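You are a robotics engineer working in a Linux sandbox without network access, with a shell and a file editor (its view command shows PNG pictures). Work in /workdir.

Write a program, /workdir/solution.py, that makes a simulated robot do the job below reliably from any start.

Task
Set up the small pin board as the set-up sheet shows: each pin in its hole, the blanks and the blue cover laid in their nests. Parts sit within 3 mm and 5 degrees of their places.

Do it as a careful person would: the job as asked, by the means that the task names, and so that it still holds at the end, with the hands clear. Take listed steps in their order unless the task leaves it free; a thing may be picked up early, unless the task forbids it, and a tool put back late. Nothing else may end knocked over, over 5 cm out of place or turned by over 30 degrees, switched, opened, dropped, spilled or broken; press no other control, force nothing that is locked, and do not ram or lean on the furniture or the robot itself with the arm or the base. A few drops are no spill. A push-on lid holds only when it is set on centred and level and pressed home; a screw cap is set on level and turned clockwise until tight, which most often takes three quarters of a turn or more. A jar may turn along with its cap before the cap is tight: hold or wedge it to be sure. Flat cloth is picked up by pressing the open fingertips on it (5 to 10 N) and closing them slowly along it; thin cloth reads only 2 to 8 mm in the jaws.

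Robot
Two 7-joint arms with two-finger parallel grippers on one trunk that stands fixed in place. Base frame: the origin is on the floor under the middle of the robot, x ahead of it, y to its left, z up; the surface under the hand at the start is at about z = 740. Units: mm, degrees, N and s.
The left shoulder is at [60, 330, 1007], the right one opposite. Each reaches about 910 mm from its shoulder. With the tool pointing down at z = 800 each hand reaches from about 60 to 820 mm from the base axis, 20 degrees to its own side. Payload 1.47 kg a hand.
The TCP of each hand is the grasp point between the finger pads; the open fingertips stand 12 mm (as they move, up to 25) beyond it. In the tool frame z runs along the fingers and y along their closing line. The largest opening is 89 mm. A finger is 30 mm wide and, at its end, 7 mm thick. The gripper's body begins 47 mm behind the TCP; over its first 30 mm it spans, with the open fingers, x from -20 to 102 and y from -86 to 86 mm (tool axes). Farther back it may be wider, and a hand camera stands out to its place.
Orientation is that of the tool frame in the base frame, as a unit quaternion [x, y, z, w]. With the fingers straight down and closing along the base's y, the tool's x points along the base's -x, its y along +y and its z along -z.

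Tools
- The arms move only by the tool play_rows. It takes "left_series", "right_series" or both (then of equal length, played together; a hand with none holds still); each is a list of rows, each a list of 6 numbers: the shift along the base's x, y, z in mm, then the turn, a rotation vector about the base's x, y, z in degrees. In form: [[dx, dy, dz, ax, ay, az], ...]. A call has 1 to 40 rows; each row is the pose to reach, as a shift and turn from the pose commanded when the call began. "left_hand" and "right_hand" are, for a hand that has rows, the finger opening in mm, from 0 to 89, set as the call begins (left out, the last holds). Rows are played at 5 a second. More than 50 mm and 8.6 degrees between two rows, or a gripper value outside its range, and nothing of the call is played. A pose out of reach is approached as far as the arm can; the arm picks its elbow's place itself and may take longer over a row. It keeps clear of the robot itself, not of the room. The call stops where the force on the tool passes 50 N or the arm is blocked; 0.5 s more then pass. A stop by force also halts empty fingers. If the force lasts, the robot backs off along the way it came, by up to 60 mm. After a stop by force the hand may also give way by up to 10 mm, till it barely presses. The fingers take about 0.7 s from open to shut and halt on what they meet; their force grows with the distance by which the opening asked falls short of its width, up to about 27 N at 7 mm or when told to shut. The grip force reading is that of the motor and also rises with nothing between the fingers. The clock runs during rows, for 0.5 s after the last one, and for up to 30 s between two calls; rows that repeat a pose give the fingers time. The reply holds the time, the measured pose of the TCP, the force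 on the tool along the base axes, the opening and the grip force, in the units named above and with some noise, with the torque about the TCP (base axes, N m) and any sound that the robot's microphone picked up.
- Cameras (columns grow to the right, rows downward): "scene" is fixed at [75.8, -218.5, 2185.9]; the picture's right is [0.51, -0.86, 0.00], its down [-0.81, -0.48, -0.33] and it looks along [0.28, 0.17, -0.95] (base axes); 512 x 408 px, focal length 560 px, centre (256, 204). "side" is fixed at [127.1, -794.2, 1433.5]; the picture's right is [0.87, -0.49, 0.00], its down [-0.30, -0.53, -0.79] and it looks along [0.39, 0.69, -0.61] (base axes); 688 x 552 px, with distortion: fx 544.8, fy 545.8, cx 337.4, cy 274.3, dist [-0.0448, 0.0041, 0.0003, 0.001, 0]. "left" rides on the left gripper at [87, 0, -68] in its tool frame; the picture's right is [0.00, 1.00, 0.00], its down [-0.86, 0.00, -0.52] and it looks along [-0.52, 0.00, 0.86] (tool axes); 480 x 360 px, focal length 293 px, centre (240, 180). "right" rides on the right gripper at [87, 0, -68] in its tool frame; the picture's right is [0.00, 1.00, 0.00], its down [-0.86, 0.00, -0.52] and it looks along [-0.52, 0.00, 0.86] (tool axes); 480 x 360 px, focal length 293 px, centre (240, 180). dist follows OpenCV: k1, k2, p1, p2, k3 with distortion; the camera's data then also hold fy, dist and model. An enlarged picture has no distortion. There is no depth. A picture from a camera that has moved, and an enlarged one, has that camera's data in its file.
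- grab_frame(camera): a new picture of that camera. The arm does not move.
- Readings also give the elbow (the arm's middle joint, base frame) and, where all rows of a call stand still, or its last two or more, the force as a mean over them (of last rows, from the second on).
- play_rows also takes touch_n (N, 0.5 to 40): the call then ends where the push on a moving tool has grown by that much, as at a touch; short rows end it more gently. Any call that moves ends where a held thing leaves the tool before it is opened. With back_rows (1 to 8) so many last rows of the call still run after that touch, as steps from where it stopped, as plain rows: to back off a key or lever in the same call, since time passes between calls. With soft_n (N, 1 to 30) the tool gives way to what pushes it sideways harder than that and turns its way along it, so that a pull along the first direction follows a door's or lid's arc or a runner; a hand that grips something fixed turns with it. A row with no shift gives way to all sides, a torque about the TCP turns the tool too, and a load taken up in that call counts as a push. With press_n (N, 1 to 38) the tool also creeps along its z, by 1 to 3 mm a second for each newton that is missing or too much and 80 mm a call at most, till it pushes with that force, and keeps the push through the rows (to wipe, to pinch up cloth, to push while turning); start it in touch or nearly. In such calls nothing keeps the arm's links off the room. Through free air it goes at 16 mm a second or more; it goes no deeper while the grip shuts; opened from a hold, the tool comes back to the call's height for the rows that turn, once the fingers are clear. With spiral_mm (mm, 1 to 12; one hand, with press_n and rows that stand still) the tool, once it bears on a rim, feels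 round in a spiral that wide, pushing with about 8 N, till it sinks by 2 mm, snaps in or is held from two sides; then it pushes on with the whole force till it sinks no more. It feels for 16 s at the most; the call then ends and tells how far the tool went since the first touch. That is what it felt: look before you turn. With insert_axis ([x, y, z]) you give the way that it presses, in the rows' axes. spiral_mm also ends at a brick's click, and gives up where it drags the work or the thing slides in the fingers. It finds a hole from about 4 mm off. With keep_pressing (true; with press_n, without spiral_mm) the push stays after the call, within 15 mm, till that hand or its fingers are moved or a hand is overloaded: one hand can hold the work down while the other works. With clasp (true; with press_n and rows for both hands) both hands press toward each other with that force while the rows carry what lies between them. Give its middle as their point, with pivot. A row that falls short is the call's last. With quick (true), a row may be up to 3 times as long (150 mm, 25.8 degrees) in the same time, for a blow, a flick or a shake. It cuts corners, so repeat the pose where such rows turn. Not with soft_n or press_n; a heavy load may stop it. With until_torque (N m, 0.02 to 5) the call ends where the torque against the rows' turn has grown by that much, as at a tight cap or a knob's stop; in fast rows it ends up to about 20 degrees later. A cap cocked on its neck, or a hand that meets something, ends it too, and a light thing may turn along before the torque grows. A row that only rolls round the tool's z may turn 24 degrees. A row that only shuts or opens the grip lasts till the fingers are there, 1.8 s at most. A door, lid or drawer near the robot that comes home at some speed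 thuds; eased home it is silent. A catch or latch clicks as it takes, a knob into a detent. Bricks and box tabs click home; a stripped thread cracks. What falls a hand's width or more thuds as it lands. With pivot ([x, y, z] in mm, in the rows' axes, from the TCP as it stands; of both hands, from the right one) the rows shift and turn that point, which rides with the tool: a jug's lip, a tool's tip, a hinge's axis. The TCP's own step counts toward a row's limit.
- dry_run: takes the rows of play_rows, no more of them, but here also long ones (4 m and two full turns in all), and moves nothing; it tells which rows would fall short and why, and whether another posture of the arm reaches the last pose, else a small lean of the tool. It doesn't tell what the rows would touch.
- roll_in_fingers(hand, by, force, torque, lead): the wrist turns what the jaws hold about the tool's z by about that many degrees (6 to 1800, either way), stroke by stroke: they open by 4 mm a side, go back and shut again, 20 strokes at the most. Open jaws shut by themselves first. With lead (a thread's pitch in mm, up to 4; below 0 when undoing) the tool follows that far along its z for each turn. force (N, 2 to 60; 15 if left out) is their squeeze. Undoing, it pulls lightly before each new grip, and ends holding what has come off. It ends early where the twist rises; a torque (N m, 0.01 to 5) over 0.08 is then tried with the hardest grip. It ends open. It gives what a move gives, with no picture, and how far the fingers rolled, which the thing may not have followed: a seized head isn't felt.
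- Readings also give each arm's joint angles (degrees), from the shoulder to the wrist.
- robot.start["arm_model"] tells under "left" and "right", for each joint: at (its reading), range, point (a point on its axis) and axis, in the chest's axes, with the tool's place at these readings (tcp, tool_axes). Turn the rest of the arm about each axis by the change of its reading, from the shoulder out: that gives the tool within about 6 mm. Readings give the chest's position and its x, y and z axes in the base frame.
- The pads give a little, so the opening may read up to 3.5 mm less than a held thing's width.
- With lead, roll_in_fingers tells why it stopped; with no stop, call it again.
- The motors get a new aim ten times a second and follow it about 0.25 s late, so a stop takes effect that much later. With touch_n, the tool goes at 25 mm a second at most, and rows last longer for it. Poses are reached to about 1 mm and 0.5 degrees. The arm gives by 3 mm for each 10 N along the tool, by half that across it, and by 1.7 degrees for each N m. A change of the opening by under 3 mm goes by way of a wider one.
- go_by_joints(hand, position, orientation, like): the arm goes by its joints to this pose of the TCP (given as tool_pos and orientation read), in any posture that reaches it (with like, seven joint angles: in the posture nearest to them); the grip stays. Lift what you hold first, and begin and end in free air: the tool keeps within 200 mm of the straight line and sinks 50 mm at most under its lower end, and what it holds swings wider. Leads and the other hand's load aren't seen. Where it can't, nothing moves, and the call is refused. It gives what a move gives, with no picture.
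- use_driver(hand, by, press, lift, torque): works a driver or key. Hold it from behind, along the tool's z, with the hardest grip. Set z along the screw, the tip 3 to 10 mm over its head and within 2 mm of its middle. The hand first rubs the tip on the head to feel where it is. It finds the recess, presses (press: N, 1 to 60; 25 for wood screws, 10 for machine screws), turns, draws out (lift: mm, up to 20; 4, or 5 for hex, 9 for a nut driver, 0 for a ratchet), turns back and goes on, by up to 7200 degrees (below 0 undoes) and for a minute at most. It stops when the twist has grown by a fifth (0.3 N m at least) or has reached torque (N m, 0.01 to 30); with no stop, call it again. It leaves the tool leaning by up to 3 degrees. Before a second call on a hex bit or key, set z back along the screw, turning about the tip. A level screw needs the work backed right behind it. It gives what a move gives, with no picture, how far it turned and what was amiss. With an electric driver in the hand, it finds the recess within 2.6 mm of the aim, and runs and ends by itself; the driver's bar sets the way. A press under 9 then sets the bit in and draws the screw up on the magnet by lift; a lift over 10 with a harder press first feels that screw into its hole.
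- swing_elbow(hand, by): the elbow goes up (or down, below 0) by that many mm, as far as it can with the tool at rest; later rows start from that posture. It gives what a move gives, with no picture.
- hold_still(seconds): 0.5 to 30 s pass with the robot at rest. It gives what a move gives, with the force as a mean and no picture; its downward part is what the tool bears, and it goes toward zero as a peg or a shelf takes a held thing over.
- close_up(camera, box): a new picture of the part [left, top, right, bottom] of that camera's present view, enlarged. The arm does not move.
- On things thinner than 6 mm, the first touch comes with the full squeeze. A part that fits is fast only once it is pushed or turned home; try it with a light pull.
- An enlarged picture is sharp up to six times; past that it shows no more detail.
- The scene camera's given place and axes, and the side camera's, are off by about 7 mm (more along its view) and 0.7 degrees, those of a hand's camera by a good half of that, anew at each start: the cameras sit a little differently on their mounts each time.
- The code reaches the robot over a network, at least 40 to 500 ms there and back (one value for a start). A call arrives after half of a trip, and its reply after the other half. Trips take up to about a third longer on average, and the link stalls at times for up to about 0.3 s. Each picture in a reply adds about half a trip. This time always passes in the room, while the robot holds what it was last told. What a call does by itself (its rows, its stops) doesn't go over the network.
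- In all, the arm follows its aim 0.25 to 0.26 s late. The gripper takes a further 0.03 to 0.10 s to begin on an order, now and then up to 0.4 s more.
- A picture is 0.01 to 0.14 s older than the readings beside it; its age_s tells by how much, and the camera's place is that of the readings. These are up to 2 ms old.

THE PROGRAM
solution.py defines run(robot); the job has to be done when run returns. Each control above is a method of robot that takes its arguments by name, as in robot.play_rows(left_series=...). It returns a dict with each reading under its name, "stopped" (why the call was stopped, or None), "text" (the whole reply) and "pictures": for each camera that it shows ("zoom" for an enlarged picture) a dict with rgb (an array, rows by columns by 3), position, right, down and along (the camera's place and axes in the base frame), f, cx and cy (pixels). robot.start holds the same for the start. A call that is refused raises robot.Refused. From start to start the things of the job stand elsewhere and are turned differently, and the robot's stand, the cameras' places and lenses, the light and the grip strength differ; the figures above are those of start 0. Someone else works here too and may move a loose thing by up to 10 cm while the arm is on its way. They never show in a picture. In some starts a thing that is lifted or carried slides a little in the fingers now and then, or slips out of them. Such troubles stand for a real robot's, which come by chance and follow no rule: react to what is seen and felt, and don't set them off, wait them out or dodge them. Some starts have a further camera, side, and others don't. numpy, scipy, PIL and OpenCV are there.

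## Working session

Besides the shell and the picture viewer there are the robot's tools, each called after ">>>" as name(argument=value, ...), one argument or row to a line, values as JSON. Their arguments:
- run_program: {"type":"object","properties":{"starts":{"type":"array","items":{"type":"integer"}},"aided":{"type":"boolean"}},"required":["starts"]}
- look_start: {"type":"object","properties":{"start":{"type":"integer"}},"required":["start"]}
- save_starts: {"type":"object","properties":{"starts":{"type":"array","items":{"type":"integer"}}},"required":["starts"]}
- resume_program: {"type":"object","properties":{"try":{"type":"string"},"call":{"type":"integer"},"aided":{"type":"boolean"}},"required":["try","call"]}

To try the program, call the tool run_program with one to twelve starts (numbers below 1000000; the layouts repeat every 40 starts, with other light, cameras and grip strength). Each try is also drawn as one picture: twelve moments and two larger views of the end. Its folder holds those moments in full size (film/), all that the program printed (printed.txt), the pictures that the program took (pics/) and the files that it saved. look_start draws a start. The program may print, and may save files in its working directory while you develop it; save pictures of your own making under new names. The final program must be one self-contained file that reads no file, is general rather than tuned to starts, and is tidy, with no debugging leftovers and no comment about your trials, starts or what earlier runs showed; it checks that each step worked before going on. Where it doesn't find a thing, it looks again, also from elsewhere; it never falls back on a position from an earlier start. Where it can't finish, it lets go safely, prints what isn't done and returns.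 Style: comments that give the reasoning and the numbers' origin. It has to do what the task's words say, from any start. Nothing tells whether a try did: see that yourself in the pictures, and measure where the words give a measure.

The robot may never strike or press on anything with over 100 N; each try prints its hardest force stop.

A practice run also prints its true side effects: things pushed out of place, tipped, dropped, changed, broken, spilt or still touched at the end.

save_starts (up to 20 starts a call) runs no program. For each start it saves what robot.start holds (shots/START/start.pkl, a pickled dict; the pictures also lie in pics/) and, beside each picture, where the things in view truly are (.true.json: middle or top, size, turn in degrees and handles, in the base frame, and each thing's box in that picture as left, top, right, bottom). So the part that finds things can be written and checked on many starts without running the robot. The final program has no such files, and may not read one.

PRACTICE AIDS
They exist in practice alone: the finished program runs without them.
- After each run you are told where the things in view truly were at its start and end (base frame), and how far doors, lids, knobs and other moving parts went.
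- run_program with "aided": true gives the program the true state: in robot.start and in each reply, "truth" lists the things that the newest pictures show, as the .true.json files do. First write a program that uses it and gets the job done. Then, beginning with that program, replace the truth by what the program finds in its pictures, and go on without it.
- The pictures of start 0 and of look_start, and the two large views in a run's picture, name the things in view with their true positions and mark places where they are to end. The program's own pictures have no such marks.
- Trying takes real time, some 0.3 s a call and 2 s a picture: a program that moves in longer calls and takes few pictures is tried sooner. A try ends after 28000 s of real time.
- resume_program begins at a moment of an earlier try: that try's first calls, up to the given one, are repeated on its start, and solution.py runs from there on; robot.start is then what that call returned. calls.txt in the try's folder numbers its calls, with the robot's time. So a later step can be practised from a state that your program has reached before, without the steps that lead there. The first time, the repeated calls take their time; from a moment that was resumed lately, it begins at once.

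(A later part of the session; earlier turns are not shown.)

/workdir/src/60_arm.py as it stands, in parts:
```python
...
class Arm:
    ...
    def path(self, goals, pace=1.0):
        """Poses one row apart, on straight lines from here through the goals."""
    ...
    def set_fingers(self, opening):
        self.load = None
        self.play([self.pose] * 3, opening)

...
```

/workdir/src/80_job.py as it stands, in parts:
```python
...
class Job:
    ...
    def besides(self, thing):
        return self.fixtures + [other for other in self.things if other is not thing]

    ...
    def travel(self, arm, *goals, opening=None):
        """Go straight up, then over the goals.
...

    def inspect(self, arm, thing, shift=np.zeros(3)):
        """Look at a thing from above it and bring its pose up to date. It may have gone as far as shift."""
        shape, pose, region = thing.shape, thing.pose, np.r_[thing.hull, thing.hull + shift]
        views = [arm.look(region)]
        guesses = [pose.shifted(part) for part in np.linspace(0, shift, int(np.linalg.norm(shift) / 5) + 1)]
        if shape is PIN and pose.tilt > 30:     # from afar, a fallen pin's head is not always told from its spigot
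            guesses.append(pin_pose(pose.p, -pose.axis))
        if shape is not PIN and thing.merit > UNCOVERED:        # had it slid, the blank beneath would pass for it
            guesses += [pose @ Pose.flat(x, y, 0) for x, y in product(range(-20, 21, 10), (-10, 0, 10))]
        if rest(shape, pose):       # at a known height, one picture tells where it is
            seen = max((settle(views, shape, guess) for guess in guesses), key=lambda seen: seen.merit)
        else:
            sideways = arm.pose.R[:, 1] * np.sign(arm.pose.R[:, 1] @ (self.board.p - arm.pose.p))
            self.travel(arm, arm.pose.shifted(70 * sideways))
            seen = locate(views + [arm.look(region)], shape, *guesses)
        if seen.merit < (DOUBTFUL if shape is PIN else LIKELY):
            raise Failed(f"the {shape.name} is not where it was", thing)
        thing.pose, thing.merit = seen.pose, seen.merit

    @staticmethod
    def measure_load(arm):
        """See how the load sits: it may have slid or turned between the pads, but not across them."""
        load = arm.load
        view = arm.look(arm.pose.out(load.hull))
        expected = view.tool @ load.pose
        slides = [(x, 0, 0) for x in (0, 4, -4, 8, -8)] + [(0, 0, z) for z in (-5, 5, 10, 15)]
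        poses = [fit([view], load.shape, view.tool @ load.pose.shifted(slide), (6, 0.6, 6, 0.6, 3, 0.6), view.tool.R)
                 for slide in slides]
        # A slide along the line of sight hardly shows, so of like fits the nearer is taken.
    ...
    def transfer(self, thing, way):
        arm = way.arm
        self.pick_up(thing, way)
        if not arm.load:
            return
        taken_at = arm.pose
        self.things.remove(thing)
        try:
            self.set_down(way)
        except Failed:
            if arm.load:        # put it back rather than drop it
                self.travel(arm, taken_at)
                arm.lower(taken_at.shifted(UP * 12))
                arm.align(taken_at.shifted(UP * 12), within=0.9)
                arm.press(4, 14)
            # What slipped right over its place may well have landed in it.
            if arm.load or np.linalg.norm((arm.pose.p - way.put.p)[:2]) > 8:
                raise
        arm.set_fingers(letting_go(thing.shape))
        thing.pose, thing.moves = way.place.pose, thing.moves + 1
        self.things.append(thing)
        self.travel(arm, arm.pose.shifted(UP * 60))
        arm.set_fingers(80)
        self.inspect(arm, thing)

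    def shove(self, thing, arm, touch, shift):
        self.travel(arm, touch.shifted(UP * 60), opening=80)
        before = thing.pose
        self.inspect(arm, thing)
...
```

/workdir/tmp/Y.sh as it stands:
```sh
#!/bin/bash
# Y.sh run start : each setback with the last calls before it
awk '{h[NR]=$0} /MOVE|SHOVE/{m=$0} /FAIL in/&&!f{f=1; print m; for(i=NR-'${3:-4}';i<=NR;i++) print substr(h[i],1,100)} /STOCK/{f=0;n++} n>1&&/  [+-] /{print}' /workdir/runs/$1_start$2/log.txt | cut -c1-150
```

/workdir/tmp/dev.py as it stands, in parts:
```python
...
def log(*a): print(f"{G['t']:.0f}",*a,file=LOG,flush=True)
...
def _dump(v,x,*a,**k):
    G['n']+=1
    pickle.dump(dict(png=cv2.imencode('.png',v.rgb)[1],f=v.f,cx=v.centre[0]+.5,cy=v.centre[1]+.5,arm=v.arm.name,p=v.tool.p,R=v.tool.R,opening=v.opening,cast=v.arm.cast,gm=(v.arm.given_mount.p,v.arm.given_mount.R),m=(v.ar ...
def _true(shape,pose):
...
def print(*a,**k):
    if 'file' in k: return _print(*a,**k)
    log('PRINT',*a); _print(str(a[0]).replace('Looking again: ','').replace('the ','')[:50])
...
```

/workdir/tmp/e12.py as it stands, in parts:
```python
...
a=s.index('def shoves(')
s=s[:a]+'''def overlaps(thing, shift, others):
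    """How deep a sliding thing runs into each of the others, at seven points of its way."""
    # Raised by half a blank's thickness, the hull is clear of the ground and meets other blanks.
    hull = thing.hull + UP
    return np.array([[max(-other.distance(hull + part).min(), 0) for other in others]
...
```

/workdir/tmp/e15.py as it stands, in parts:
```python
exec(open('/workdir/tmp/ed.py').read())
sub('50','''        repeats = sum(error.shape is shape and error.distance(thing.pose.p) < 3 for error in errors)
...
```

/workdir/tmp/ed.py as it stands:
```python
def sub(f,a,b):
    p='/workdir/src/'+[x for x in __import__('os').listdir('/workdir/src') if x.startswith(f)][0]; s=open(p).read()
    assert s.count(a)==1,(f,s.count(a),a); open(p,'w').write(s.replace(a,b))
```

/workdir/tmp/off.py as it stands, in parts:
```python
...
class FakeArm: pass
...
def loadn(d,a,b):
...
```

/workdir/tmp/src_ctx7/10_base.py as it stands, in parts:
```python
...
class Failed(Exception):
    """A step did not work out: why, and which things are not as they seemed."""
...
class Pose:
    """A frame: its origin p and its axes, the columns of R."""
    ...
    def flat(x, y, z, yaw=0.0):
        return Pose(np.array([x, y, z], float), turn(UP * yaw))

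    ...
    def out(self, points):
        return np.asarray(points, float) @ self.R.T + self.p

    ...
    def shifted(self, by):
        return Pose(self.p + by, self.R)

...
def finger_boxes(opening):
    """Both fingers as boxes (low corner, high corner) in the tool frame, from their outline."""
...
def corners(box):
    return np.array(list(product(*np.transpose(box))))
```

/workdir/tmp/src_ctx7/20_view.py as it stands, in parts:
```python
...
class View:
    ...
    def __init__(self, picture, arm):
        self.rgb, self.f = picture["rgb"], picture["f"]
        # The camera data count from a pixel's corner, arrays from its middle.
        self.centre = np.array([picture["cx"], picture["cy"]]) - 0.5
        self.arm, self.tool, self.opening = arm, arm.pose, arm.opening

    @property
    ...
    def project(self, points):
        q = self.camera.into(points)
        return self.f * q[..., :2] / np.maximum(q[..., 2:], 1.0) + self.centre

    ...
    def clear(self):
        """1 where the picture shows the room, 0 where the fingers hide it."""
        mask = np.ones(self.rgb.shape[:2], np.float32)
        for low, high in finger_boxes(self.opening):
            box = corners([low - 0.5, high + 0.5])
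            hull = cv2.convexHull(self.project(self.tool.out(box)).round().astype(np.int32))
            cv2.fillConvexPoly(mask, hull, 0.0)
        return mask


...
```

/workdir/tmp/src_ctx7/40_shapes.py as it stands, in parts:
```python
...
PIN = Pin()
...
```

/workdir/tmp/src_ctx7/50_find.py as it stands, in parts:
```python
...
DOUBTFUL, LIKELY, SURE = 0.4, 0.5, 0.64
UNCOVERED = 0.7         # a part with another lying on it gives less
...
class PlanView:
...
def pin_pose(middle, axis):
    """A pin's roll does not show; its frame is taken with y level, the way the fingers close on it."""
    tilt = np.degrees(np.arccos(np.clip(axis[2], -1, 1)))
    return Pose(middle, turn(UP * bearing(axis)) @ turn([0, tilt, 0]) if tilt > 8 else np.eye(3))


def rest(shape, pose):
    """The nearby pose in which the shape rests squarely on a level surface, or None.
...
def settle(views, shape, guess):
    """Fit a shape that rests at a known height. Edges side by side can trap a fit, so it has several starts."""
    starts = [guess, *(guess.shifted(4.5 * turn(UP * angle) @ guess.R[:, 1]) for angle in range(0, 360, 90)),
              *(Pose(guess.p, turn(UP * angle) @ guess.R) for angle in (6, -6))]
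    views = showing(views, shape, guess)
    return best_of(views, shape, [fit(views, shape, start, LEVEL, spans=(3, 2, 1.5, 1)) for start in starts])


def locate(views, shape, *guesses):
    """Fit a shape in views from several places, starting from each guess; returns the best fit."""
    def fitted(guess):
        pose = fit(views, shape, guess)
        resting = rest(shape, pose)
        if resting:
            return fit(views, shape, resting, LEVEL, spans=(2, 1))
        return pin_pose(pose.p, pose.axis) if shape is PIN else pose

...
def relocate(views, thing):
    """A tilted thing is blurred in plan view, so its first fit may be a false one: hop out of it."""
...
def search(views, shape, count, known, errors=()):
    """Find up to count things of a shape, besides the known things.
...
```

```bash
cd /workdir && for s in 140 148; do echo == $s; tmp/Y.sh 030 $s 5; done
```

```text
== 140
158 MOVE pin [395.3 -17.  768. ] tilt 90 yaw 90 m 0.81 -> pin in A6 left cost 3.7 op 34.0 tilts 60 30 camz 0.9
184    . l 3 {'touch_n': 6} [534.2  -9.3 838.4] op 0.0 F [ 0.  -0.4  0. ] J [ 13.  55.  53.  77. -61
185    . l 3 {'left_hand': 26.0} [534.1  -9.5 839.2] op 25.8 F [0.6 0.3 0.5] J [ 13.  55.  53.  77. 
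186    . l 2 {} [534.1  -9.4 850.2] op 25.8 F [-0.5  0.1 -1. ] J [ 13.  54.  53.  76. -60.  95. -34.
188    . l 3 {} [534.6  -9.4 900. ] op 25.8 F [-0.3  0.3 -0.1] J [ 14.  50.  54.  73. -58. 100. -38.
189    . l 3 {'left_hand': 80.0} [534.6  -9.3 899.9] op 80.1 F [0.  0.1 0.6] J [ 14.  50.  54.  73. 
189 FAIL in inspect the pin is not where it was
237   + pin [539.2  71.4 757. ] tilt 44 yaw -83 m 0.55 err [-0.8 12.4 -2. ] tilt 44/117
345 MOVE pin [653.6 177.3 771.5] tilt 0 yaw 0 m 0.61 -> pin in D7 left cost 0.2 op 34.0 tilts 0 0 camz 0.0
350    . l 3 {'touch_n': 6} [654.  177.1 825.1] op 33.4 F [0.2 0.4 1. ] J [-13.  42.  36.  89. -28. 
352    . l 3 {'touch_n': 6} [654.2 177.9 802.8] op 33.4 F [-0.1 -0.8  0.6] J [-13.  44.  35.  90. -2
353    . l 3 {'left_hand': 0.0} [654.2 177.9 802.8] op 15.9 F [-0.7  0.2  0.4] J [-13.  44.  35.  89
355    . l 7 {} [654.4 177.5 891.7] op 15.9 F [ 0.  -0.5 -0.9] J [-14.  38.  38.  84. -24.  67. -22.
359    . l 21 {} [600.3   7.6 889.9] op 0.2 F [-0.5 -1.9  0.8] J [  4.  41.  39.  80. -26.  68.  -2.
359 FAIL in transfer the pin slipped out of the fingers
404   + pin [625.8  84.1 748. ] tilt 90 yaw 71 m 0.75 err [0.8 0.1 0. ] tilt 90/90
404   + pin [537.  -13.8 768. ] tilt 90 yaw 89 m 0.54 err [-1.   0.2  0. ] tilt 90/90
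404   - pin [539.6   8.3 777.5] tilt 0 yaw 1 m 0.16
557 MOVE pin [ 310.8 -271.4  771.5] tilt 0 yaw -0 m 0.58 -> pin in H7 right cost 0.4 op 34.0 tilts 0 0 camz 0.0
564    . r 3 {'touch_n': 6} [ 310.4 -270.1  802.6] op 33.8 F [ 0.4  0.3 -0.1] J [-13. -26.  34. 170.
565    . r 2 {} [ 311.5 -271.   802.5] op 33.8 F [ 0.7 -0.6 -0.2] J [-14. -26.  33. 170.  25.  35.  
566    . r 3 {'right_hand': 0.0} [ 311.5 -271.   802.5] op 15.9 F [-0.3 -0.5 -0.5] J [-14. -26.  33.
568    . r 7 {} [ 311.3 -271.2  891.2] op 15.9 F [-0.9 -0.2  0.4] J [-14. -43.  27. 163.  22.  59.  
573    . r 21 {} [ 556.8 -218.9  890.6] op 0.3 F [-0.7  0.7 -0.3] J [-21.  15.  36. 115. -11.  54.  
573 FAIL in transfer the pin slipped out of the fingers
618   + pin [ 593.8 -214.7  791.5] tilt 0 yaw -0 m 0.53 err [ 54.8 -32.7  13.5] tilt 0/0
652 MOVE pin [ 593.8 -214.7  791.5] tilt 0 yaw -0 m 0.53 -> pin in H7 right cost 0.0 op 34.0 tilts 0 0 camz 0.0
618   + pin [ 593.8 -214.7  791.5] tilt 0 yaw -0 m 0.53 err [ 54.8 -32.7  13.5] tilt 0/0
650    . l 9 {} [ 368.   587.1 1056.7] op 0.0 F [ 0.5 -0.3 -0.4] J [-27. -16. -11. 118.  -3.  77.   
652    . l 0 {'hand': 'left'} [ 366.6  587.2 1057.2] op 0.0 F [0.2 0.3 0.1] J [-36. -15.  -4. 118.  
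652 MOVE pin [ 593.8 -214.7  791.5] tilt 0 yaw -0 m 0.53 -> pin in H7 right cost 0.0 op 34.0 tilts 0
655    . r 15 {'right_hand': 80.0} [ 592.7 -214.3  882.8] op 80.1 F [-0.2 -1.   0.1] J [-10.  21.  2
655 FAIL in inspect the pin is not where it was
700   + pin [ 509.  -204.6  768. ] tilt 90 yaw 19 m 0.55 err [-1.   0.4  0. ] tilt 90/90
771 MOVE pin [394.9 -15.1 768. ] tilt 90 yaw 90 m 0.73 -> pin in H7 right cost 4.7 op 34.0 tilts 30 60 camz -0.5
781    . r 3 {'touch_n': 6} [395.8   3.6 791.4] op 33.8 F [-0.3 -0.9 -0.1] J [ 26.  38.  33. 101. -3
782    . r 2 {} [394.6   3.5 791.3] op 33.8 F [-0.3  0.7  0.1] J [ 26.  37.  33. 101. -36.  78. -15.
784    . r 3 {'right_hand': 0.0} [394.9   2.4 791.2] op 15.5 F [-0.2 -0.2  0.1] J [ 25.  37.  33. 10
785    . r 6 {} [394.6   1.8 858.3] op 15.5 F [ 0.6 -0.3  0.1] J [ 24.  31.  35. 100. -32.  84. -19.
790    . r 38 {} [ 479.4 -120.4  881.3] op 0.0 F [ 0.1 -0.2 -0.1] J [ -1.  -3.  27. 142.  14.  22. -
790 FAIL in transfer the pin slipped out of the fingers
836   + pin [ 485.3 -124.   768. ] tilt 90 yaw 90 m 0.58 err [-0.7 -0.   0. ] tilt 90/90
== 148
274 MOVE pin [266.  -64.3 771.5] tilt 0 yaw -0 m 0.72 -> pin in H7 right cost 0.0 op 34.0 tilts 0 0 camz 0.0
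281    . r 3 {'touch_n': 6} [267.2 -64.2 801.5] op 33.5 F [ 0.1 -0.5  0.6] J [-13. -15.  68. 155.  2
282    . r 2 {} [266.1 -64.4 802.6] op 33.5 F [ 1.4  0.6 -0.3] J [-12. -15.  68. 155.  25.  34.  55.
283    . r 3 {'right_hand': 0.0} [266.2 -64.5 802.6] op 16.1 F [ 0.3 -0.3  0.7] J [-11. -15.  67. 15
285    . r 7 {} [265.4 -64.4 893.2] op 16.1 F [-0.1 -0.1  0.6] J [ -1. -32.  52. 149.  30.  57.  49.
288    . r 21 {} [ 415.9 -154.1  889.8] op 0.0 F [ 0.  -0.4 -0.7] J [-20. -11.  45. 139.  10.  50.  
288 FAIL in transfer the pin slipped out of the fingers
334   + pin [ 358.2 -172.   768. ] tilt 90 yaw 75 m 0.52 err [0.2 0.  0. ] tilt 90/90
366 MOVE pin [ 358.2 -172.   768. ] tilt 90 yaw 75 m 0.52 -> pin in H7 right cost 4.9 op 34.0 tilts 30 60 camz -0.5
376    . r 3 {'touch_n': 6} [ 362.6 -156.9  791.7] op 34.8 F [-1.2  0.   0.1] J [  2.  17.  38. 131.
377    . r 2 {} [ 361.6 -154.9  790.6] op 34.8 F [-0.1  0.4 -0.1] J [  3.  18.  38. 131. -30.  65. -
378    . r 2 {} [ 362.3 -154.6  791.9] op 34.8 F [ 0.6 -0.7  0. ] J [  2.  17.  38. 131. -30.  65. -
379    . r 3 {'right_hand': 0.0} [ 362.3 -154.6  791.8] op 15.9 F [-0.2  0.2 -0.1] J [  2.  17.  38.
381    . r 6 {} [ 363.4 -156.3  860.3] op 0.0 F [0.4 0.2 0.7] J [  0.   7.  40. 129. -21.  72. -23.]
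381 FAIL in transfer the pin slipped out of the fingers
427   + pin [ 356.8 -174.1  768. ] tilt 90 yaw 83 m 0.54 err [-1.2 -0.1  0. ] tilt 90/90
930 MOVE blue cover [456.  327.6 758. ] tilt 0 yaw 108 m 0.83 -> blue cover left cost 0.7 op 66 tilts 0 0 camz 0.0
938    . l 2 {'left_hand': 66.0} [456.7 326.8 844.9] op 65.4 F [-0.7  0.8 -0.2] J [ -8.  -3.   9. 14
940    . l 2 {'touch_n': 6} [456.1 326.5 830.4] op 65.4 F [-0.2 -0.1 -0.4] J [ -8.  -0.   9. 143.  -
941    . l 3 {'touch_n': 6} [456.6 327.4 809.6] op 65.4 F [ 0.8 -0.1 -0.9] J [ -8.   3.   9. 143.  -
942    . l 3 {'touch_n': 6} [455.2 328.1 786.7] op 65.4 F [ 0.5 -0.2  0. ] J [ -8.   6.   8. 145.  -
944    . l 3 {'touch_n': 6} [457.9 326.7 777.1] op 65.7 F [-1.7 -0.3  2.7] J [ -8.   8.   8. 144.  -
944 FAIL in transfer on the way down, stopped in row 3 (left hand): the force on the tool changed by
991   + blue cover [509.6 299.8 758. ] tilt 0 yaw 104 m 0.86 
991   - blue cover [456.1 327.2 758. ] tilt 0 yaw 108 m 0.01
```

```bash
cd /workdir && awk '$1>=237 && $1<=346' runs/030_start140/log.txt | cut -c1-125 | head -42; grep -n "inspect v\|STOCK\|held v" runs/030_start139/log.txt | awk -F: '{print $2}' | awk '$1>=760 && $1<=1100' | cut -c1-150; cat tmp/V.py
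```

```text
237    . l 7 {'left_hand': 0.0} [ 339.7  571.1 1049.9] op 0.0 F [0.  0.6 0.1] J [-19. -32. -20. 134.  -8.  66. -14.] el 1282 
237 STOCK v 29 44 17 9 real 540
237   + pin [539.2  71.4 757. ] tilt 44 yaw -83 m 0.55 err [-0.8 12.4 -2. ] tilt 44/117
269    . l 5 {} [ 367.   587.7 1056.9] op 0.0 F [-0.1  0.6  0.3] J [-21. -16. -17. 118.  -5.  77.   4.] el 1306 
270    . l 0 {'hand': 'left'} [ 366.5  587.2 1057.6] op 0.0 F [-1.   0.1  0. ] J [-39. -15.  -1. 118.  -0.  78.   0.] el 1302
270 MOVE pin [539.2  71.4 757. ] tilt 44 yaw -83 m 0.55 -> pin in A6 right cost 3.5 op 34.0 tilts 44 0 camz 0.7
276    . r 25 {'right_hand': 80.0} [540.7  49.5 849.7] op 80.2 F [-0.4 -0.5 -0.4] J [   3.   32.   29.  107.   48.   38. -108
277    . r 3 {} [472.9  40.7 851.4] op 80.2 F [ 0.2 -0.2  0.3] J [  -1.   23.   34.  122.   57.   34. -115.] el 1262 
277  inspect v 46 pin [538.7  71.4 754.3] tilt 45 yaw -85 m 0.55 moved [-0.6  0.  -2.7] err [-1.3 12.4 -4.7] tilt 45/117
278    . r 3 {'right_hand': 34.0} [540.4  50.1 850.2] op 34.0 F [-0.3 -0.3  0.2] J [   3.   32.   30.  109.   49.   35. -108.
279    . r 1 {'touch_n': 6} [539.8  50.4 842.6] op 34.0 F [-0.9  0.   0.1] J [   2.   32.   30.  109.   50.   34. -109.] el 1
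280    . r 3 {'touch_n': 6} [541.2  48.2 820.8] op 34.0 F [-0.2  0.6 -0.3] J [   2.   35.   30.  109.   50.   33. -111.] el 1
282    . r 3 {'touch_n': 6} [540.2  49.2 798.1] op 34.0 F [0.  0.3 1. ] J [   2.   38.   31.  108.   51.   30. -113.] el 1210
283    . r 3 {'touch_n': 6} [539.5  48.7 776.5] op 34.0 F [-0.4 -0.3  0.2] J [   2.   41.   31.  108.   51.   28. -115.] el 1
284    . r 2 {} [540.4  49.6 777.8] op 34.0 F [ 0.4  0.1 -0.4] J [   2.   42.   31.  107.   51.   29. -116.] el 1196 
286    . r 3 {'right_hand': 0.0} [540.4  49.7 777.7] op 15.6 F [0.4 0.2 0. ] J [   2.   42.   31.  107.   51.   29. -116.] el
288    . r 8 {} [541.6  48.6 876.2] op 15.6 F [-0.2 -0.3 -0.2] J [   1.   29.   31.  109.   48.   38. -105.] el 1242 
292    . r 17 {} [538.4  11.2 890.9] op 15.6 F [ 0.2 -0.3 -0.1] J [ 29.  27.   8.  94.  -5.  60. -51.] el 1244 
293    . r 3 {'touch_n': 6} [539.9   8.7 867.1] op 15.6 F [-1.   0.1 -0.3] J [ 28.  28.   8.  96.  -4.  56. -52.] el 1240 
295    . r 3 {'touch_n': 6} [538.1  10.7 845.3] op 15.6 F [ 0.  -0.3  1. ] J [ 28.  30.   8.  97.  -5.  53. -52.] el 1233 
295  held v 47 m 0.55 slid [-0.5 -0.   0.9] [ 0.1 -2.  -0. ] err [  0.    5.2 -12.1] tilt 2/162
296    . r 2 {} [538.7   9.9 828.4] op 15.6 F [ 0.4 -0.9 -0.1] J [ 28.  31.   9.  99.  -4.  49. -52.] el 1232 
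297    . r 2 {} [539.9   9.  828.4] op 15.6 F [-0.6  0.2 -0.5] J [ 27.  31.   9.  99.  -4.  49. -53.] el 1230 
298    . r 2 {} [538.8   9.3 829.3] op 15.6 F [ 0.6  0.3 -0.5] J [ 27.  30.   9. 100.  -4.  49. -53.] el 1232 
300    . r 9 {'press_n': 8} [539.7   9.6 809.2] op 15.6 F [-1.7 -1.6  7.8] J [ 27.  32.   9. 100.  -4.  46. -53.] el 1227 
302    . r 3 {'right_hand': 26.0} [539.6   9.4 809.2] op 25.6 F [-0.5 -1.3 -0.1] J [ 27.  32.   9. 100.  -4.  46. -53.] el 12
303    . r 4 {} [541.3   7.1 840.7] op 25.6 F [0.  0.3 0. ] J [ 26.  30.   9.  99.  -4.  50. -53.] el 1234 
304    . r 2 {} [537.9  10.2 870. ] op 25.6 F [ 0.1  0.  -0.8] J [ 26.  27.  10.  98.  -3.  54. -53.] el 1245 
306    . r 3 {'right_hand': 80.0} [538.   10.1 870. ] op 79.6 F [-0.9 -0.8 -0.4] J [ 26.  27.  10.  98.  -3.  54. -53.] el 12
306  inspect v 48 pin [539.6   8.3 777.5] tilt 0 yaw 1 m 0.45 moved [ 0.4 -1.5  0. ] err [ 1.6 22.3  9.5] tilt 0/90
312    . r 23 {} [ 364.8 -585.1 1054.7] op 79.6 F [-0.2 -0.1 -0.4] J [-15. -17. -21. 119.  -6.  77.   6.] el 1301 
313    . r 0 {'hand': 'right'} [ 366.8 -587.2 1057.6] op 79.6 F [-0.4 -0.2 -0.4] J [-38. -15.  -2. 118.  -0.  77.   1.] el 13
313 MOVE pin [586.2 284.3 771.5] tilt 0 yaw -0 m 0.61 -> pin in B7 left cost 0.1 op 34.0 tilts 0 0 camz 0.0
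317    . l 15 {'left_hand': 80.0} [587.  283.6 864.6] op 79.5 F [ 0.4  0.  -0.1] J [-14.  19.  21. 111.  -9.  51.  57.] el 12
317  inspect v 49 pin [585.7 284.6 771.5] tilt 0 yaw -0 m 0.72 moved [-0.5  0.3  0. ] err [-0.3  0.6  0.5] tilt 0/0
318    . l 2 {'left_hand': 34.0} [585.8 285.1 843.8] op 34.5 F [ 0.  -0.2 -0.7] J [-15.  21.  21. 113.  -9.  48.  56.] el 126
319    . l 3 {'touch_n': 6} [585.4 284.4 824.3] op 34.5 F [-0.9  0.4  0. ] J [-14.  23.  20. 114. -11.  45.  57.] el 1258 
321    . l 3 {'touch_n': 6} [584.9 285.2 803.3] op 34.5 F [ 0.4 -0.2  0.5] J [-13.  25.  19. 114. -12.  43.  58.] el 1250 
322    . l 2 {} [586.  284.4 803. ] op 34.5 F [-0.1  0.1 -1.1] J [-13.  25.  19. 114. -12.  42.  58.] el 1251 
323    . l 3 {'left_hand': 0.0} [586.  284.4 803.1] op 15.7 F [ 0.3 -0.7 -0.5] J [-13.  25.  19. 114. -12.  42.  58.] el 1251
325    . l 7 {} [585.5 285.1 890. ] op 15.7 F [-0.1 -0.1 -0.6] J [-14.  16.  21. 110.  -7.  54.  55.] el 1274 
331    . l 26 {} [570.8 -23.1 890.1] op 15.7 F [-0.8  0.  -0.4] J [ 10.  38.  33.  83. -22.  66.  47.] el 1212 
771  inspect v 88 pin [461.2 -82.3 777.5] tilt 0 yaw 0 m 0.72 moved [-0.1 -0.2  0. ] err [ 0.2 -0.3 -0.5] tilt 0/0
874 STOCK v 90 105 17 9 real 1262
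975 STOCK v 107 122 17 9 real 1408
1015  inspect v 123 pin [442.4 100.6 768. ] tilt 90 yaw -31 m 0.41 moved [-0.  -0.3  0. ] err [-0.6 -0.4  0. ] tilt 90/90
1031  inspect v 124 pin [439.8  95.6 768. ] tilt 90 yaw -31 m 0.48 moved [-2.6 -5.   0. ] err [-0.2  0.6  0. ] tilt 90/90
1073  inspect v 125 pin [439.7  95.8 768. ] tilt 90 yaw -31 m 0.87 moved [-0.1  0.1  0. ] err [-0.3  0.8  0. ] tilt 90/90
1095  inspect v 126 pin [413.9 110.8 768. ] tilt 90 yaw -31 m 0.82 moved [-25.8  15.    0. ] err [-0.1 -0.2  0. ] tilt 90/90
# V.py run start size cols n... : pictures with the fits made in them
exec(open('/workdir/tmp/off.py').read())
run,s,size,cols=sys.argv[1:5]; d=f'/workdir/runs/{run}_start{s}'; F=fits(d); ims=[]
for n in map(int,sys.argv[5:]):
    v=load(d,f'v{n:03d}')[f'v{n:03d}']; im=v.rgb.copy(); k=int(size)/480; im=cv2.resize(im,None,fx=k,fy=k,interpolation=cv2.INTER_CUBIC if k>1 else cv2.INTER_AREA)
    for m,kind,ts in F:
        if m==n and kind in('held','inspect'):
            for p in v.project(seen_edges(v,ts[0].shape,ts[0].pose)[0]):
                q=((p+.5)*k-.5).round().astype(int)
                if 0<=q[0]<im.shape[1] and 0<=q[1]<im.shape[0]: im[q[1],q[0]]=(255,0,0)
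    ims.append(label(im,n))
tile(ims,int(cols))
```

```bash
cd /workdir && python3 tmp/V.py 030 140 400 4 45 46 47 48 && cp tmp/a.png tmp/b.png && python3 tmp/V.py 030 139 400 4 89 106 123 124 && python3 -c "
import cv2,numpy as np
cv2.imwrite('tmp/a.png',np.vstack([cv2.imread('tmp/b.png'),cv2.imread('tmp/a.png')]))"
```

```text
(no output)
```

View /workdir/tmp/a.png

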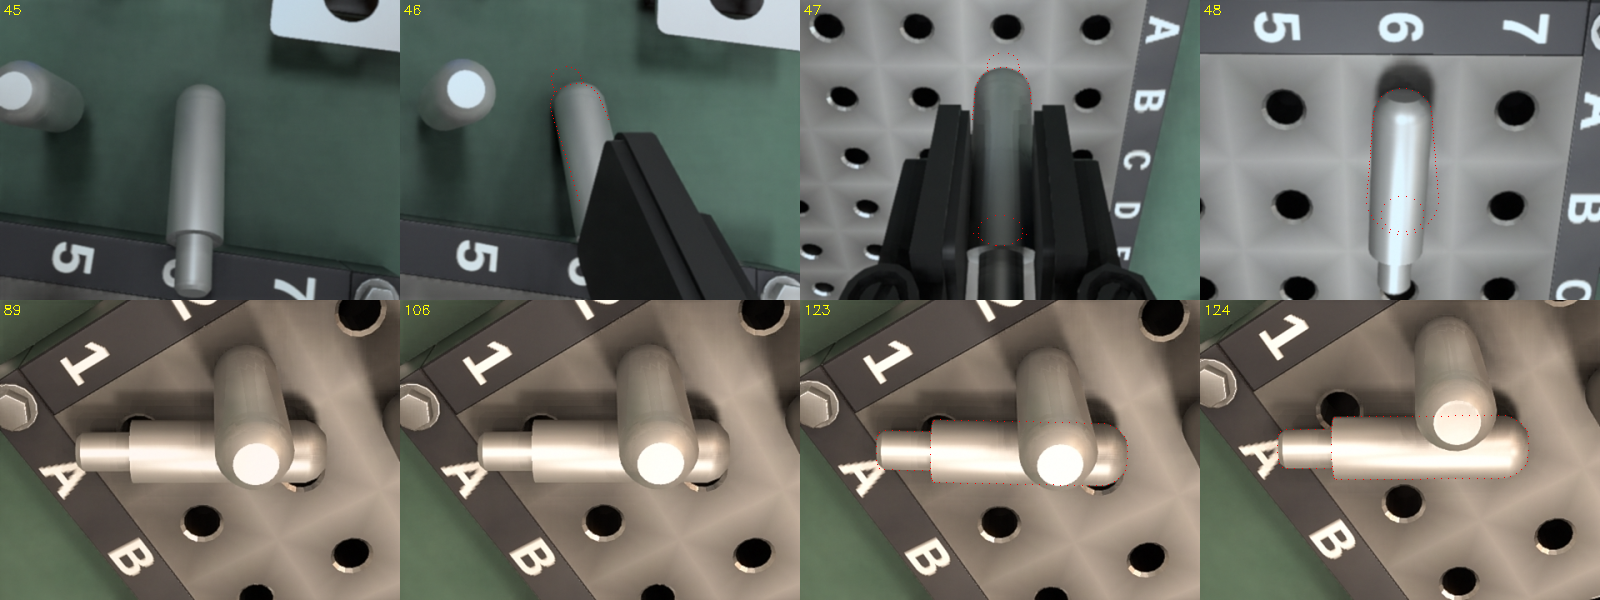

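```bash
cd /workdir && cat > tmp/w6.py <<'E'
import re,glob,numpy as np
R={'seat':[],'stand':[],'lie':[],'lean':[],'held':[]}
for f in sorted(glob.glob('/workdir/runs/02[2-9]_start*/log.txt')+glob.glob('/workdir/runs/03*_start*/log.txt')):
    for l in open(f):
        m=re.search(r'inspect v (\d+) pin \[(.*?)\] tilt (\d+) .* m ([\d.]+) moved \[(.*?)\] err \[(.*?)\] tilt (\d+)/(\d+)',l)
        if m:
            z=float(m[2].split()[2]); t=int(m[3]); k='seat' if t<8 and abs(z-777.5)<1 else 'stand' if t<8 else 'lie' if t==90 else 'lean'
            e=np.linalg.norm(np.array(m[6].split(),float)); R[k].append((float(m[4]),e,abs(int(m[7])-int(m[8])),f[14:-8],m[1]))
        m=re.search(r'held v (\d+) m ([\d.]+) .* err \[(.*?)\] tilt (\d+)/(\d+)',l)
        if m: R['held'].append((float(m[2]),np.linalg.norm(np.array(m[3].split(),float)),abs(int(m[4])-int(m[5])),f[14:-8],m[1]))
for k,v in R.items():
    good=[x[0] for x in v if x[1]<3 and x[2]<12]; print(k,len(good),np.percentile(good,[0,1,5,25,50]).round(2),'bad',[(x[0],round(x[1]),x[2],x[3],x[4]) for x in v if x[1]>=3 or x[2]>=12])
print([(x[3],x[4]) for x in R['lean']])
E
python3 tmp/w6.py
```

```text
seat 794 [0.53 0.58 0.61 0.66 0.71] bad [(0.45, 24, 90, '030_start140', '48')]
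stand 741 [0.51 0.59 0.67 0.75 0.79] bad []
lie 156 [0.41 0.5  0.6  0.68 0.77] bad [(0.53, 9, 21, '025_start115', '73')]
lean 12 [0.62 0.64 0.7  0.79 0.84] bad [(0.55, 13, 72, '030_start140', '46')]
held 1297 [0.44 0.56 0.6  0.68 0.76] bad [(0.63, 1, 178, '024_start97', '136'), (0.67, 1, 179, '024_start97', '137'), (0.46, 3, 1, '026_start106', '113'), (0.72, 4, 1, '026_start55', '188'), (0.76, 3, 1, '028_start81', '26'), (0.55, 13, 160, '030_start140', '47')]
[('022_start41', '25'), ('024_start64', '25'), ('024_start97', '25'), ('025_start104', '25'), ('025_start115', '92'), ('025_start55', '93'), ('026_start104', '25'), ('028_start80', '28'), ('028_start81', '25'), ('028_start87', '25'), ('029_start49', '68'), ('030_start140', '46'), ('030_start144', '25')]
```

```bash
cd /workdir && python3 - <<'E'
exec(open('/workdir/tmp/ed.py').read())
sub('20','''        self.arm, self.tool, self.opening = arm, arm.pose, arm.opening
''','''        self.arm, self.tool = arm, arm.pose
        # What blocks the sight, each as a set of points round it.
        self.screens = [self.tool.out(corners([low - 0.5, high + 0.5])) for low, high in finger_boxes(arm.opening)]
''')
sub('20','''        """1 where the picture shows the room, 0 where the fingers hide it."""
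        mask = np.ones(self.rgb.shape[:2], np.float32)
        for low, high in finger_boxes(self.opening):
            box = corners([low - 0.5, high + 0.5])
            hull = cv2.convexHull(self.project(self.tool.out(box)).round().astype(np.int32))
            cv2.fillConvexPoly(mask, hull, 0.0)
''','''        """1 where the picture shows the room, 0 where a screen hides it."""
        mask = np.ones(self.rgb.shape[:2], np.float32)
        for screen in self.screens:
            cv2.fillConvexPoly(mask, cv2.convexHull(self.project(screen).round().astype(np.int32)), 0.0)
''')
s=open('/workdir/src/80_job.py').read()
a=s.index('    def inspect('); b=s.index('    @staticmethod\n    def measure_load')
s=s[:a]+'''    def inspect(self, arm, thing, shift=np.zeros(3)):
        """Look at a thing from above it and bring its pose up to date. It may have gone as far as shift."""
        def look():
            view = arm.look(np.r_[thing.hull, thing.hull + shift])
            view.screens += [pin.hull for pin in self.besides(thing) if pin.shape is PIN and pin.pose.tilt < 8]
            return view

        shape, pose, views = thing.shape, thing.pose, [look()]
        fallen_pin = shape is PIN and pose.tilt > 30
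        guesses = [pose.shifted(part) for part in np.linspace(0, shift, int(np.linalg.norm(shift) / 5) + 1)]
        if fallen_pin:                                      # from afar, its head is not always told from its spigot
            guesses.append(pin_pose(pose.p, -pose.axis))
        if shape is not PIN and thing.merit > UNCOVERED:    # had it slid, the blank beneath would pass for it
            guesses += [pose @ Pose.flat(x, y, 0) for x, y in product(range(-20, 21, 10), (-10, 0, 10))]
        if rest(shape, pose):                               # at a known height, one picture tells where it is
            fits = [settle(views, shape, guess) for guess in guesses]
        else:
            sideways = arm.pose.R[:, 1] * np.sign(arm.pose.R[:, 1] @ (self.board.p - arm.pose.p))
            self.travel(arm, arm.pose.shifted(70 * sideways), opening=0)
            views.append(look())
            fits = [relocate(views, locate(views, shape, guess)) for guess in guesses]
        seen = max(fits, key=lambda fitted: fitted.merit)
        if seen.merit < (DOUBTFUL if fallen_pin else LIKELY):
            raise Failed(f"the {shape.name} is not where it was", thing)
        thing.pose, thing.merit = seen.pose, seen.merit

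'''+s[b:]
open('/workdir/src/80_job.py','w').write(s)
E
sed -i 's/opening=v.opening/opening=v.arm.opening/' tmp/dev.py
cat > tmp/w7.py <<'E'
exec(open('/workdir/tmp/off.py').read())
from multiprocessing import Pool
np.set_printoptions(precision=1,floatmode='fixed',sign=' ')
def one(d):
    F=fits(d); out=[]; scene=[]
    for i,(n,k,T) in enumerate(F):
        if k=='scene': scene=T
        nx=F[i+1] if i+1<len(F) else (0,'end',[])
        if k!='expect' or nx[1]=='held' or T[0].pose.p[2]>795 and nx[1]!='inspect': continue
        t=T[0]; two=not rest(t.shape,t.pose)
        if not os.path.exists(f'{d}/v{n+1+two:03d}.pkl'): continue
        V=loadn(d,n+1,n+1+two); it=iter(V)
        j=Job.__new__(Job); j.board=scene[0].pose; j.fixtures=[]; j.travel=lambda *a,**k:0
        tp=[np.array(x['centre']) for x in V[0].truth if 'pin' in x['name']]
        j.things=[o for o in scene if o.shape is PIN and np.linalg.norm(o.pose.p-t.pose.p)>8 and any(np.linalg.norm(o.pose.p-c)<3 for c in tp)]
        a=FakeArm(); a.look=lambda r:next(it); a.pose=V[0].tool; t0=time.time()
        try: j.inspect(a,t); ok=1
        except Failed: ok=0
        tr=min([x for x in V[0].truth if t.shape.name in x['name']],key=lambda x:np.linalg.norm(x['centre']-t.pose.p),default=None)
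        old=nx[2][0] if nx[1]=='inspect' else None
        e=np.linalg.norm((t.pose.p-tr['centre'])[:2]) if tr else -1
        if two or bool(old)!=ok or ok and (e>2 or t.merit<.55): print(d[-12:],n+1,t.shape.name[:6],'ok',ok,f'm {t.merit:.2f} old {old.merit if old else 0:.2f} err {e:.1f} tilt {t.pose.tilt:.0f}/{tr and tr["tilt"]} {time.time()-t0:.1f}s',flush=True)
        if old and ok: out.append((t.shape.name+('L' if t.pose.tilt>8 else '')+str(round(t.pose.p[2]) if t.pose.tilt<1 else ''),old.merit,t.merit))
    return out
with Pool(4) as P: R=sum(P.map(one,sorted(glob.glob('/workdir/runs/02[4-68]_start*')+glob.glob('/workdir/runs/030_start*')),1),[])
for k in sorted({r[0] for r in R}):
    v=np.array([r[1:] for r in R if r[0]==k]); print(k,len(v),(np.percentile(v,[0,5,50],axis=0).T*100).round().astype(int).tolist())
E
nproc; python3 tmp/w7.py
```

```text
2
/024_start64 24 pin ok 1 m 0.82 old 0.82 err 0.9 tilt 79/79 1.4s
/024_start34 65 pin ok 1 m 0.64 old 0.64 err 2.5 tilt 90/90 0.3s
/024_start34 154 strip  ok 1 m 0.90 old 0.90 err 0.6 tilt 21/159 0.4s
/024_start97 24 pin ok 1 m 0.86 old 0.86 err 0.5 tilt 50/50 1.7s
/024_start97 55 pin ok 1 m 0.51 old 0.51 err 0.1 tilt 0/0 0.2s
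/024_start34 156 strip  ok 1 m 0.97 old 0.00 err 0.5 tilt 11/168 26.5s
/024_start34 174 strip  ok 1 m 0.97 old 0.97 err 0.5 tilt 11/168 0.5s
/024_start75 96 strip  ok 1 m 0.97 old 0.00 err 0.6 tilt 0/0 2.3s
/024_start75 114 strip  ok 1 m 0.56 old 0.00 err 7.5 tilt 0/0 2.3s
/024_start75 132 strip  ok 1 m 0.55 old 0.00 err 7.1 tilt 0/0 2.4s
/024_start75 150 strip  ok 1 m 0.54 old 0.00 err 7.3 tilt 0/0 2.4s
/024_start97 134 notche ok 1 m 0.76 old 0.76 err 0.6 tilt 13/167 0.5s
/024_start75 168 strip  ok 1 m 0.55 old 0.00 err 12.1 tilt 0/0 2.5s
/024_start75 185 strip  ok 1 m 0.67 old 0.65 err 230.4 tilt 0/0 1.4s
/024_start75 203 strip  ok 1 m 0.56 old 0.56 err 157.7 tilt 8/0 0.7s
/024_start75 205 strip  ok 1 m 0.54 old 0.54 err 149.1 tilt 8/0 0.6s
025_start104 24 pin ok 1 m 0.89 old 0.89 err 1.1 tilt 78/79 1.1s
/024_start75 207 strip  ok 1 m 0.65 old 0.60 err 158.0 tilt 11/0 1.6s
/024_start75 209 strip  ok 1 m 0.62 old 0.00 err 176.7 tilt 0/0 1.5s
/024_start75 228 strip  ok 1 m 0.55 old 0.00 err 7.4 tilt 0/0 2.6s
/024_start34 176 strip  ok 1 m 0.97 old 0.00 err 0.3 tilt 11/169 26.3s
/024_start34 194 strip  ok 1 m 0.97 old 0.97 err 0.1 tilt 11/169 0.6s
025_start115 73 pin ok 1 m 0.53 old 0.53 err 1.0 tilt 90/111 0.3s
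025_start115 74 pin ok 1 m 0.50 old 0.00 err 0.4 tilt 70/111 1.5s
025_start115 91 pin ok 1 m 0.77 old 0.77 err 0.6 tilt 112/112 1.8s
025_start115 94 pin ok 1 m 0.63 old 0.63 err 2.4 tilt 90/90 0.4s
/025_start55 62 pin ok 1 m 0.66 old 0.66 err 0.5 tilt 90/90 2.1s
/025_start55 65 pin ok 1 m 0.54 old 0.54 err 1.1 tilt 90/90 0.4s
/025_start55 92 pin ok 1 m 0.62 old 0.62 err 0.6 tilt 84/90 0.9s
/024_start34 196 strip  ok 1 m 0.97 old 0.00 err 0.3 tilt 11/169 24.4s
/024_start34 214 strip  ok 1 m 0.97 old 0.97 err 0.5 tilt 11/169 0.5s
/025_start55 134 strip  ok 1 m 0.70 old 0.70 err 2.1 tilt 0/5 2.2s
/025_start52 108 strip  ok 1 m 0.79 old 0.79 err 1.0 tilt 12/14 20.2s
/024_start34 216 strip  ok 1 m 0.97 old 0.00 err 0.6 tilt 11/169 25.8s
/024_start34 250 strip  ok 1 m 0.97 old 0.97 err 0.7 tilt 11/169 0.7s
026_start104 24 pin ok 1 m 0.85 old 0.85 err 0.7 tilt 78/79 1.2s
026_start104 53 pin ok 0 m 0.80 old 0.81 err 7.9 tilt 90/90 0.3s
/025_start52 126 strip  ok 1 m 0.89 old 0.89 err 0.1 tilt 16/16 23.3s
026_start106 57 pin ok 0 m 0.80 old 0.86 err 12.8 tilt 90/90 0.4s
/024_start34 252 strip  ok 1 m 0.97 old 0.00 err 0.8 tilt 11/169 20.3s
/026_start42 58 strip  ok 1 m 0.96 old 0.00 err 0.5 tilt 0/0 2.2s
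/026_start42 76 strip  ok 0 m 0.93 old 0.74 err 18.2 tilt 0/0 2.1s
026_start104 211 notche ok 1 m 0.83 old 0.00 err 0.9 tilt 27/27 1.1s
026_start104 246 notche ok 1 m 0.84 old 0.00 err 0.6 tilt 27/27 1.6s
/026_start48 72 pin ok 1 m 0.42 old 0.90 err 3.6 tilt 90/90 0.4s
/026_start52 71 pin ok 1 m 0.74 old 0.60 err 0.4 tilt 90/90 1.8s
026_start106 116 strip  ok 1 m 0.98 old 0.98 err 0.5 tilt 4/3 24.7s
026_start115 163 strip  ok 1 m 0.97 old 0.97 err 0.6 tilt 12/12 20.9s
/026_start55 44 pin ok 1 m 0.53 old 0.53 err 0.4 tilt 0/0 0.2s
/026_start52 129 strip  ok 1 m 0.79 old 0.78 err 0.4 tilt 6/6 24.7s
026_start106 118 strip  ok 1 m 0.81 old 0.50 err 0.7 tilt 5/3 32.5s
026_start106 120 strip  ok 1 m 0.73 old 0.73 err 2.0 tilt 0/3 0.2s
026_start106 122 strip  ok 1 m 0.73 old 0.73 err 3.3 tilt 0/3 2.5s
026_start106 139 strip  ok 1 m 0.73 old 0.73 err 3.3 tilt 0/3 2.5s
/026_start55 111 strip  ok 1 m 0.73 old 0.73 err 0.6 tilt 0/3 27.8s
/026_start58 121 notche ok 1 m 0.51 old 0.00 err 424.6 tilt 0/0 1.3s
/026_start58 139 notche ok 1 m 0.78 old 0.00 err 0.8 tilt 0/0 1.4s
/026_start52 131 strip  ok 1 m 0.88 old 0.88 err 0.7 tilt 7/7 23.1s
026_start106 156 strip  ok 1 m 0.95 old 0.95 err 0.2 tilt 9/8 21.6s
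/026_start52 133 strip  ok 1 m 0.89 old 0.89 err 0.6 tilt 6/7 24.2s
/028_start80 27 pin ok 1 m 0.80 old 0.80 err 0.4 tilt 84/84 1.3s
/026_start74 115 strip  ok 1 m 0.55 old 0.00 err 3.0 tilt 0/12 2.5s
026_start106 165 notche ok 1 m 0.89 old 0.89 err 0.6 tilt 27/27 21.0s
/028_start81 24 pin ok 1 m 0.86 old 0.86 err 0.4 tilt 82/84 1.0s
/026_start74 132 strip  ok 1 m 0.87 old 0.87 err 0.7 tilt 13/12 20.8s
026_start106 199 notche ok 1 m 0.91 old 0.91 err 0.5 tilt 23/23 21.4s
/028_start83 30 pin ok 1 m 0.52 old 0.52 err 0.2 tilt 0/0 0.2s
026_start106 201 notche ok 1 m 0.75 old 0.76 err 0.7 tilt 0/4 20.2s
026_start106 203 notche ok 1 m 0.74 old 0.74 err 3.3 tilt 0/4 1.9s
/028_start87 24 pin ok 1 m 0.77 old 0.77 err 0.5 tilt 80/80 1.2s
/028_start91 26 pin ok 1 m 0.52 old 0.52 err 1.1 tilt 90/90 0.3s
/028_start87 79 strip  ok 1 m 0.78 old 0.78 err 0.5 tilt 19/19 21.4s
/028_start87 81 strip  ok 0 m 0.78 old 0.00 err 32.6 tilt 19/0 17.4s
030_start124 53 pin ok 1 m 0.53 old 0.53 err 0.2 tilt 0/0 0.1s
030_start139 89 pin ok 1 m 0.66 old 0.00 err 0.1 tilt 90/90 0.3s
030_start139 106 pin ok 1 m 0.71 old 0.00 err 0.5 tilt 90/90 0.3s
030_start139 126 pin ok 0 m 0.87 old 0.82 err 25.6 tilt 90/0 0.3s
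030_start140 45 pin ok 1 m 0.84 old 0.55 err 0.3 tilt 116/117 1.7s
030_start140 48 pin ok 0 m 0.55 old 0.45 err 23.8 tilt 0/90 0.1s
030_start140 69 pin ok 1 m 0.54 old 0.54 err 2.5 tilt 90/90 0.3s
030_start144 24 pin ok 1 m 0.87 old 0.87 err 0.4 tilt 78/79 0.9s
030_start146 57 pin ok 0 m 0.78 old 0.84 err 12.9 tilt 90/90 0.3s
blue cover758 42 [[90, 90, 94], [90, 90, 94]]
blue cover778 33 [[80, 82, 86], [82, 84, 88]]
notched blank742 2 [[74, 74, 75], [74, 75, 75]]
notched blank762 112 [[70, 86, 93], [75, 90, 94]]
notched blank764 34 [[71, 77, 85], [76, 80, 90]]
notched blankL 3 [[76, 77, 89], [76, 77, 89]]
pierced blank762 69 [[76, 80, 88], [87, 89, 93]]
pin772 530 [[51, 66, 79], [51, 66, 79]]
pin778 569 [[53, 61, 71], [53, 61, 71]]
pin792 4 [[56, 58, 70], [56, 58, 70]]
pinL 141 [[41, 55, 77], [42, 61, 78]]
strip blank 6 [[50, 52, 83], [56, 62, 84]]
strip blank742 7 [[70, 71, 73], [70, 71, 73]]
strip blank762 186 [[56, 78, 96], [66, 78, 97]]
strip blank764 37 [[75, 81, 90], [79, 82, 95]]
strip blankL 13 [[54, 58, 90], [54, 61, 90]]
```

```bash
cd /workdir && python3 - <<'E'
exec(open('/workdir/tmp/ed.py').read())
sub('80','''        fallen_pin = shape is PIN and pose.tilt > 30
''','')
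sub('80','''        if fallen_pin:                                      # from afar, its head is not always told from its spigot
            guesses.append(pin_pose(pose.p, -pose.axis))
        if shape is not PIN and thing.merit > UNCOVERED:    # had it slid, the blank beneath would pass for it
            guesses += [pose @ Pose.flat(x, y, 0) for x, y in product(range(-20, 21, 10), (-10, 0, 10))]
        if rest(shape, pose):                               # at a known height, one picture tells where it is
            fits = [settle(views, shape, guess) for guess in guesses]
''','''        if shape is PIN and pose.tilt > 30:     # from afar, a fallen pin's head is not always told from its spigot
            guesses.append(pin_pose(pose.p, -pose.axis))
        if rest(shape, pose):                   # at a known height, one picture tells where it is
            fits = [settle(views, shape, guess) for guess in guesses]
            if shape is not PIN and thing.merit > UNCOVERED:        # had it slid, a blank beneath would pass for it
                around = [pose @ Pose.flat(x, y, 0) for x, y in product(range(-20, 21, 10), (-10, 0, 10))]
                fits += [other for other in map(partial(settle, views, shape), around) if other.merit > UNCOVERED]
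''')
sub('80','(DOUBTFUL if fallen_pin else LIKELY)','(DOUBTFUL if shape is PIN else LIKELY)')
sub('80','''        arm.set_fingers(80)
        self.inspect(arm, thing)

''','''        arm.set_fingers(80)
        self.inspect(arm, thing)
        if thing.merit < LIKELY:
            raise Failed(f"the {way.place.name} does not look right", thing)

''')
E
awk '$1>=1350' runs/030_start139/log.txt | cut -c1-175 | tail -22
```

```text
1368 MOVE strip blank [ 451.2 -287.9  742. ] tilt 0 yaw 163 m 0.86 -> second strip blank right cost 12.7 op 54 tilts 15 15 camz 0.3
1371    . r 13 {'right_hand': 80.0} [ 454.6 -289.1  849.1] op 80.1 F [0.  0.3 0. ] J [-23. -11.  32. 154.  -2.  22.  28.] el 1302 
1371  inspect v 154 strip blank [ 451.1 -288.   742. ] tilt 0 yaw 163 m 0.96 moved [-0.2 -0.2  0. ] err [ 0.1 -0.  -2. ] tilt 0/3
1374    . r 2 {'right_hand': 54.0} [ 455.8 -289.9  848.2] op 54.1 F [ 0.7 -1.  -0.3] J [-23. -11.  32. 154.  -2.  22.  27.] el 1300 
1376    . r 2 {'touch_n': 6} [ 456.6 -288.8  835. ] op 54.1 F [ 0.1 -0.6  0.2] J [-25.  -8.  33. 154.  -6.  19.  30.] el 1304 
1377    . r 3 {'touch_n': 6} [ 455.2 -289.4  813.1] op 54.1 F [-0.2  0.  -0.9] J [-28.  -4.  35. 155. -15.  14.  38.] el 1301 
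1379    . r 3 {'touch_n': 6} [ 456.7 -289.4  791.2] op 54.1 F [ 0.2 -0.3  0.7] J [-31.   3.  34. 154. -33.  12.  51.] el 1299 
1381    . r 3 {'touch_n': 6} [ 455.2 -289.1  769.2] op 54.1 F [0.4 1.3 0.1] J [-27.   8.  28. 152. -51.  10.  66.] el 1288 
1382    . r 5 {'press_n': 8} [ 454.7 -288.5  765.3] op 54.2 F [-4.3 -0.5  6.8] J [-26.   9.  27. 151. -53.  10.  67.] el 1287 
1384    . r 3 {'right_hand': 0.0} [ 455.2 -288.1  766.4] op 47.7 F [-1.7  1.   7.4] J [-27.   9.  27. 151. -52.  10.  67.] el 1290 
1387    . r 7 {} [ 454.4 -287.9  853.1] op 47.7 F [-0.5  0.5 -0.2] J [-23. -12.  32. 154.   0.  23.  25.] el 1304 
1395    . r 38 {} [ 527.7 -284.   860.2] op 47.7 F [-0.2  0.  -0.7] J [-19.   7.  20. 129.  14.  42. -82.] el 1289 
1399    . r 36 {} [ 540.5 -206.1  858.6] op 0.0 F [0.1 1.  0.6] J [-15.  13.  25. 123.  14.  44. -91.] el 1282 stopped in row 15 (right hand): the held thing left the tool; th
1399 FAIL in transfer the strip blank slipped out of the fingers
1399 FAIL in advance the strip blank slipped out of the fingers
1399 PRINT Looking again: the strip blank slipped out of the fingers
1401    . r 3 {'right_hand': 10.0} [ 541.4 -208.2  859.2] op 10.1 F [ 0.2  0.1 -0.1] J [-15.  13.  25. 123.  14.  44. -91.] el 1282 
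1402    . r 2 {} [ 541.4 -208.2  859.2] op 10.1 F [ 0.4 -0.1 -0.4] J [-15.  13.  25. 123.  14.  44. -91.] el 1282 
1408    . r 23 {} [ 366.  -587.  1056.5] op 10.1 F [ 0.5  0.3 -0.2] J [-43. -15.   3. 118.   1.  78.  -0.] el 1303 
1409    . r 0 {'hand': 'right'} [ 366.  -586.7 1057.5] op 10.1 F [ 0.  -1.3 -0.3] J [-39. -15.  -1. 118.  -0.  78.   0.] el 1305 
1409 PRINT Not done: second strip blank, notched blank, second notched blank, pierced blank, blue cover
1409 END real 1839 cpu 340 pics 154 board 525.25 -50.1 760.0 -90.0
```

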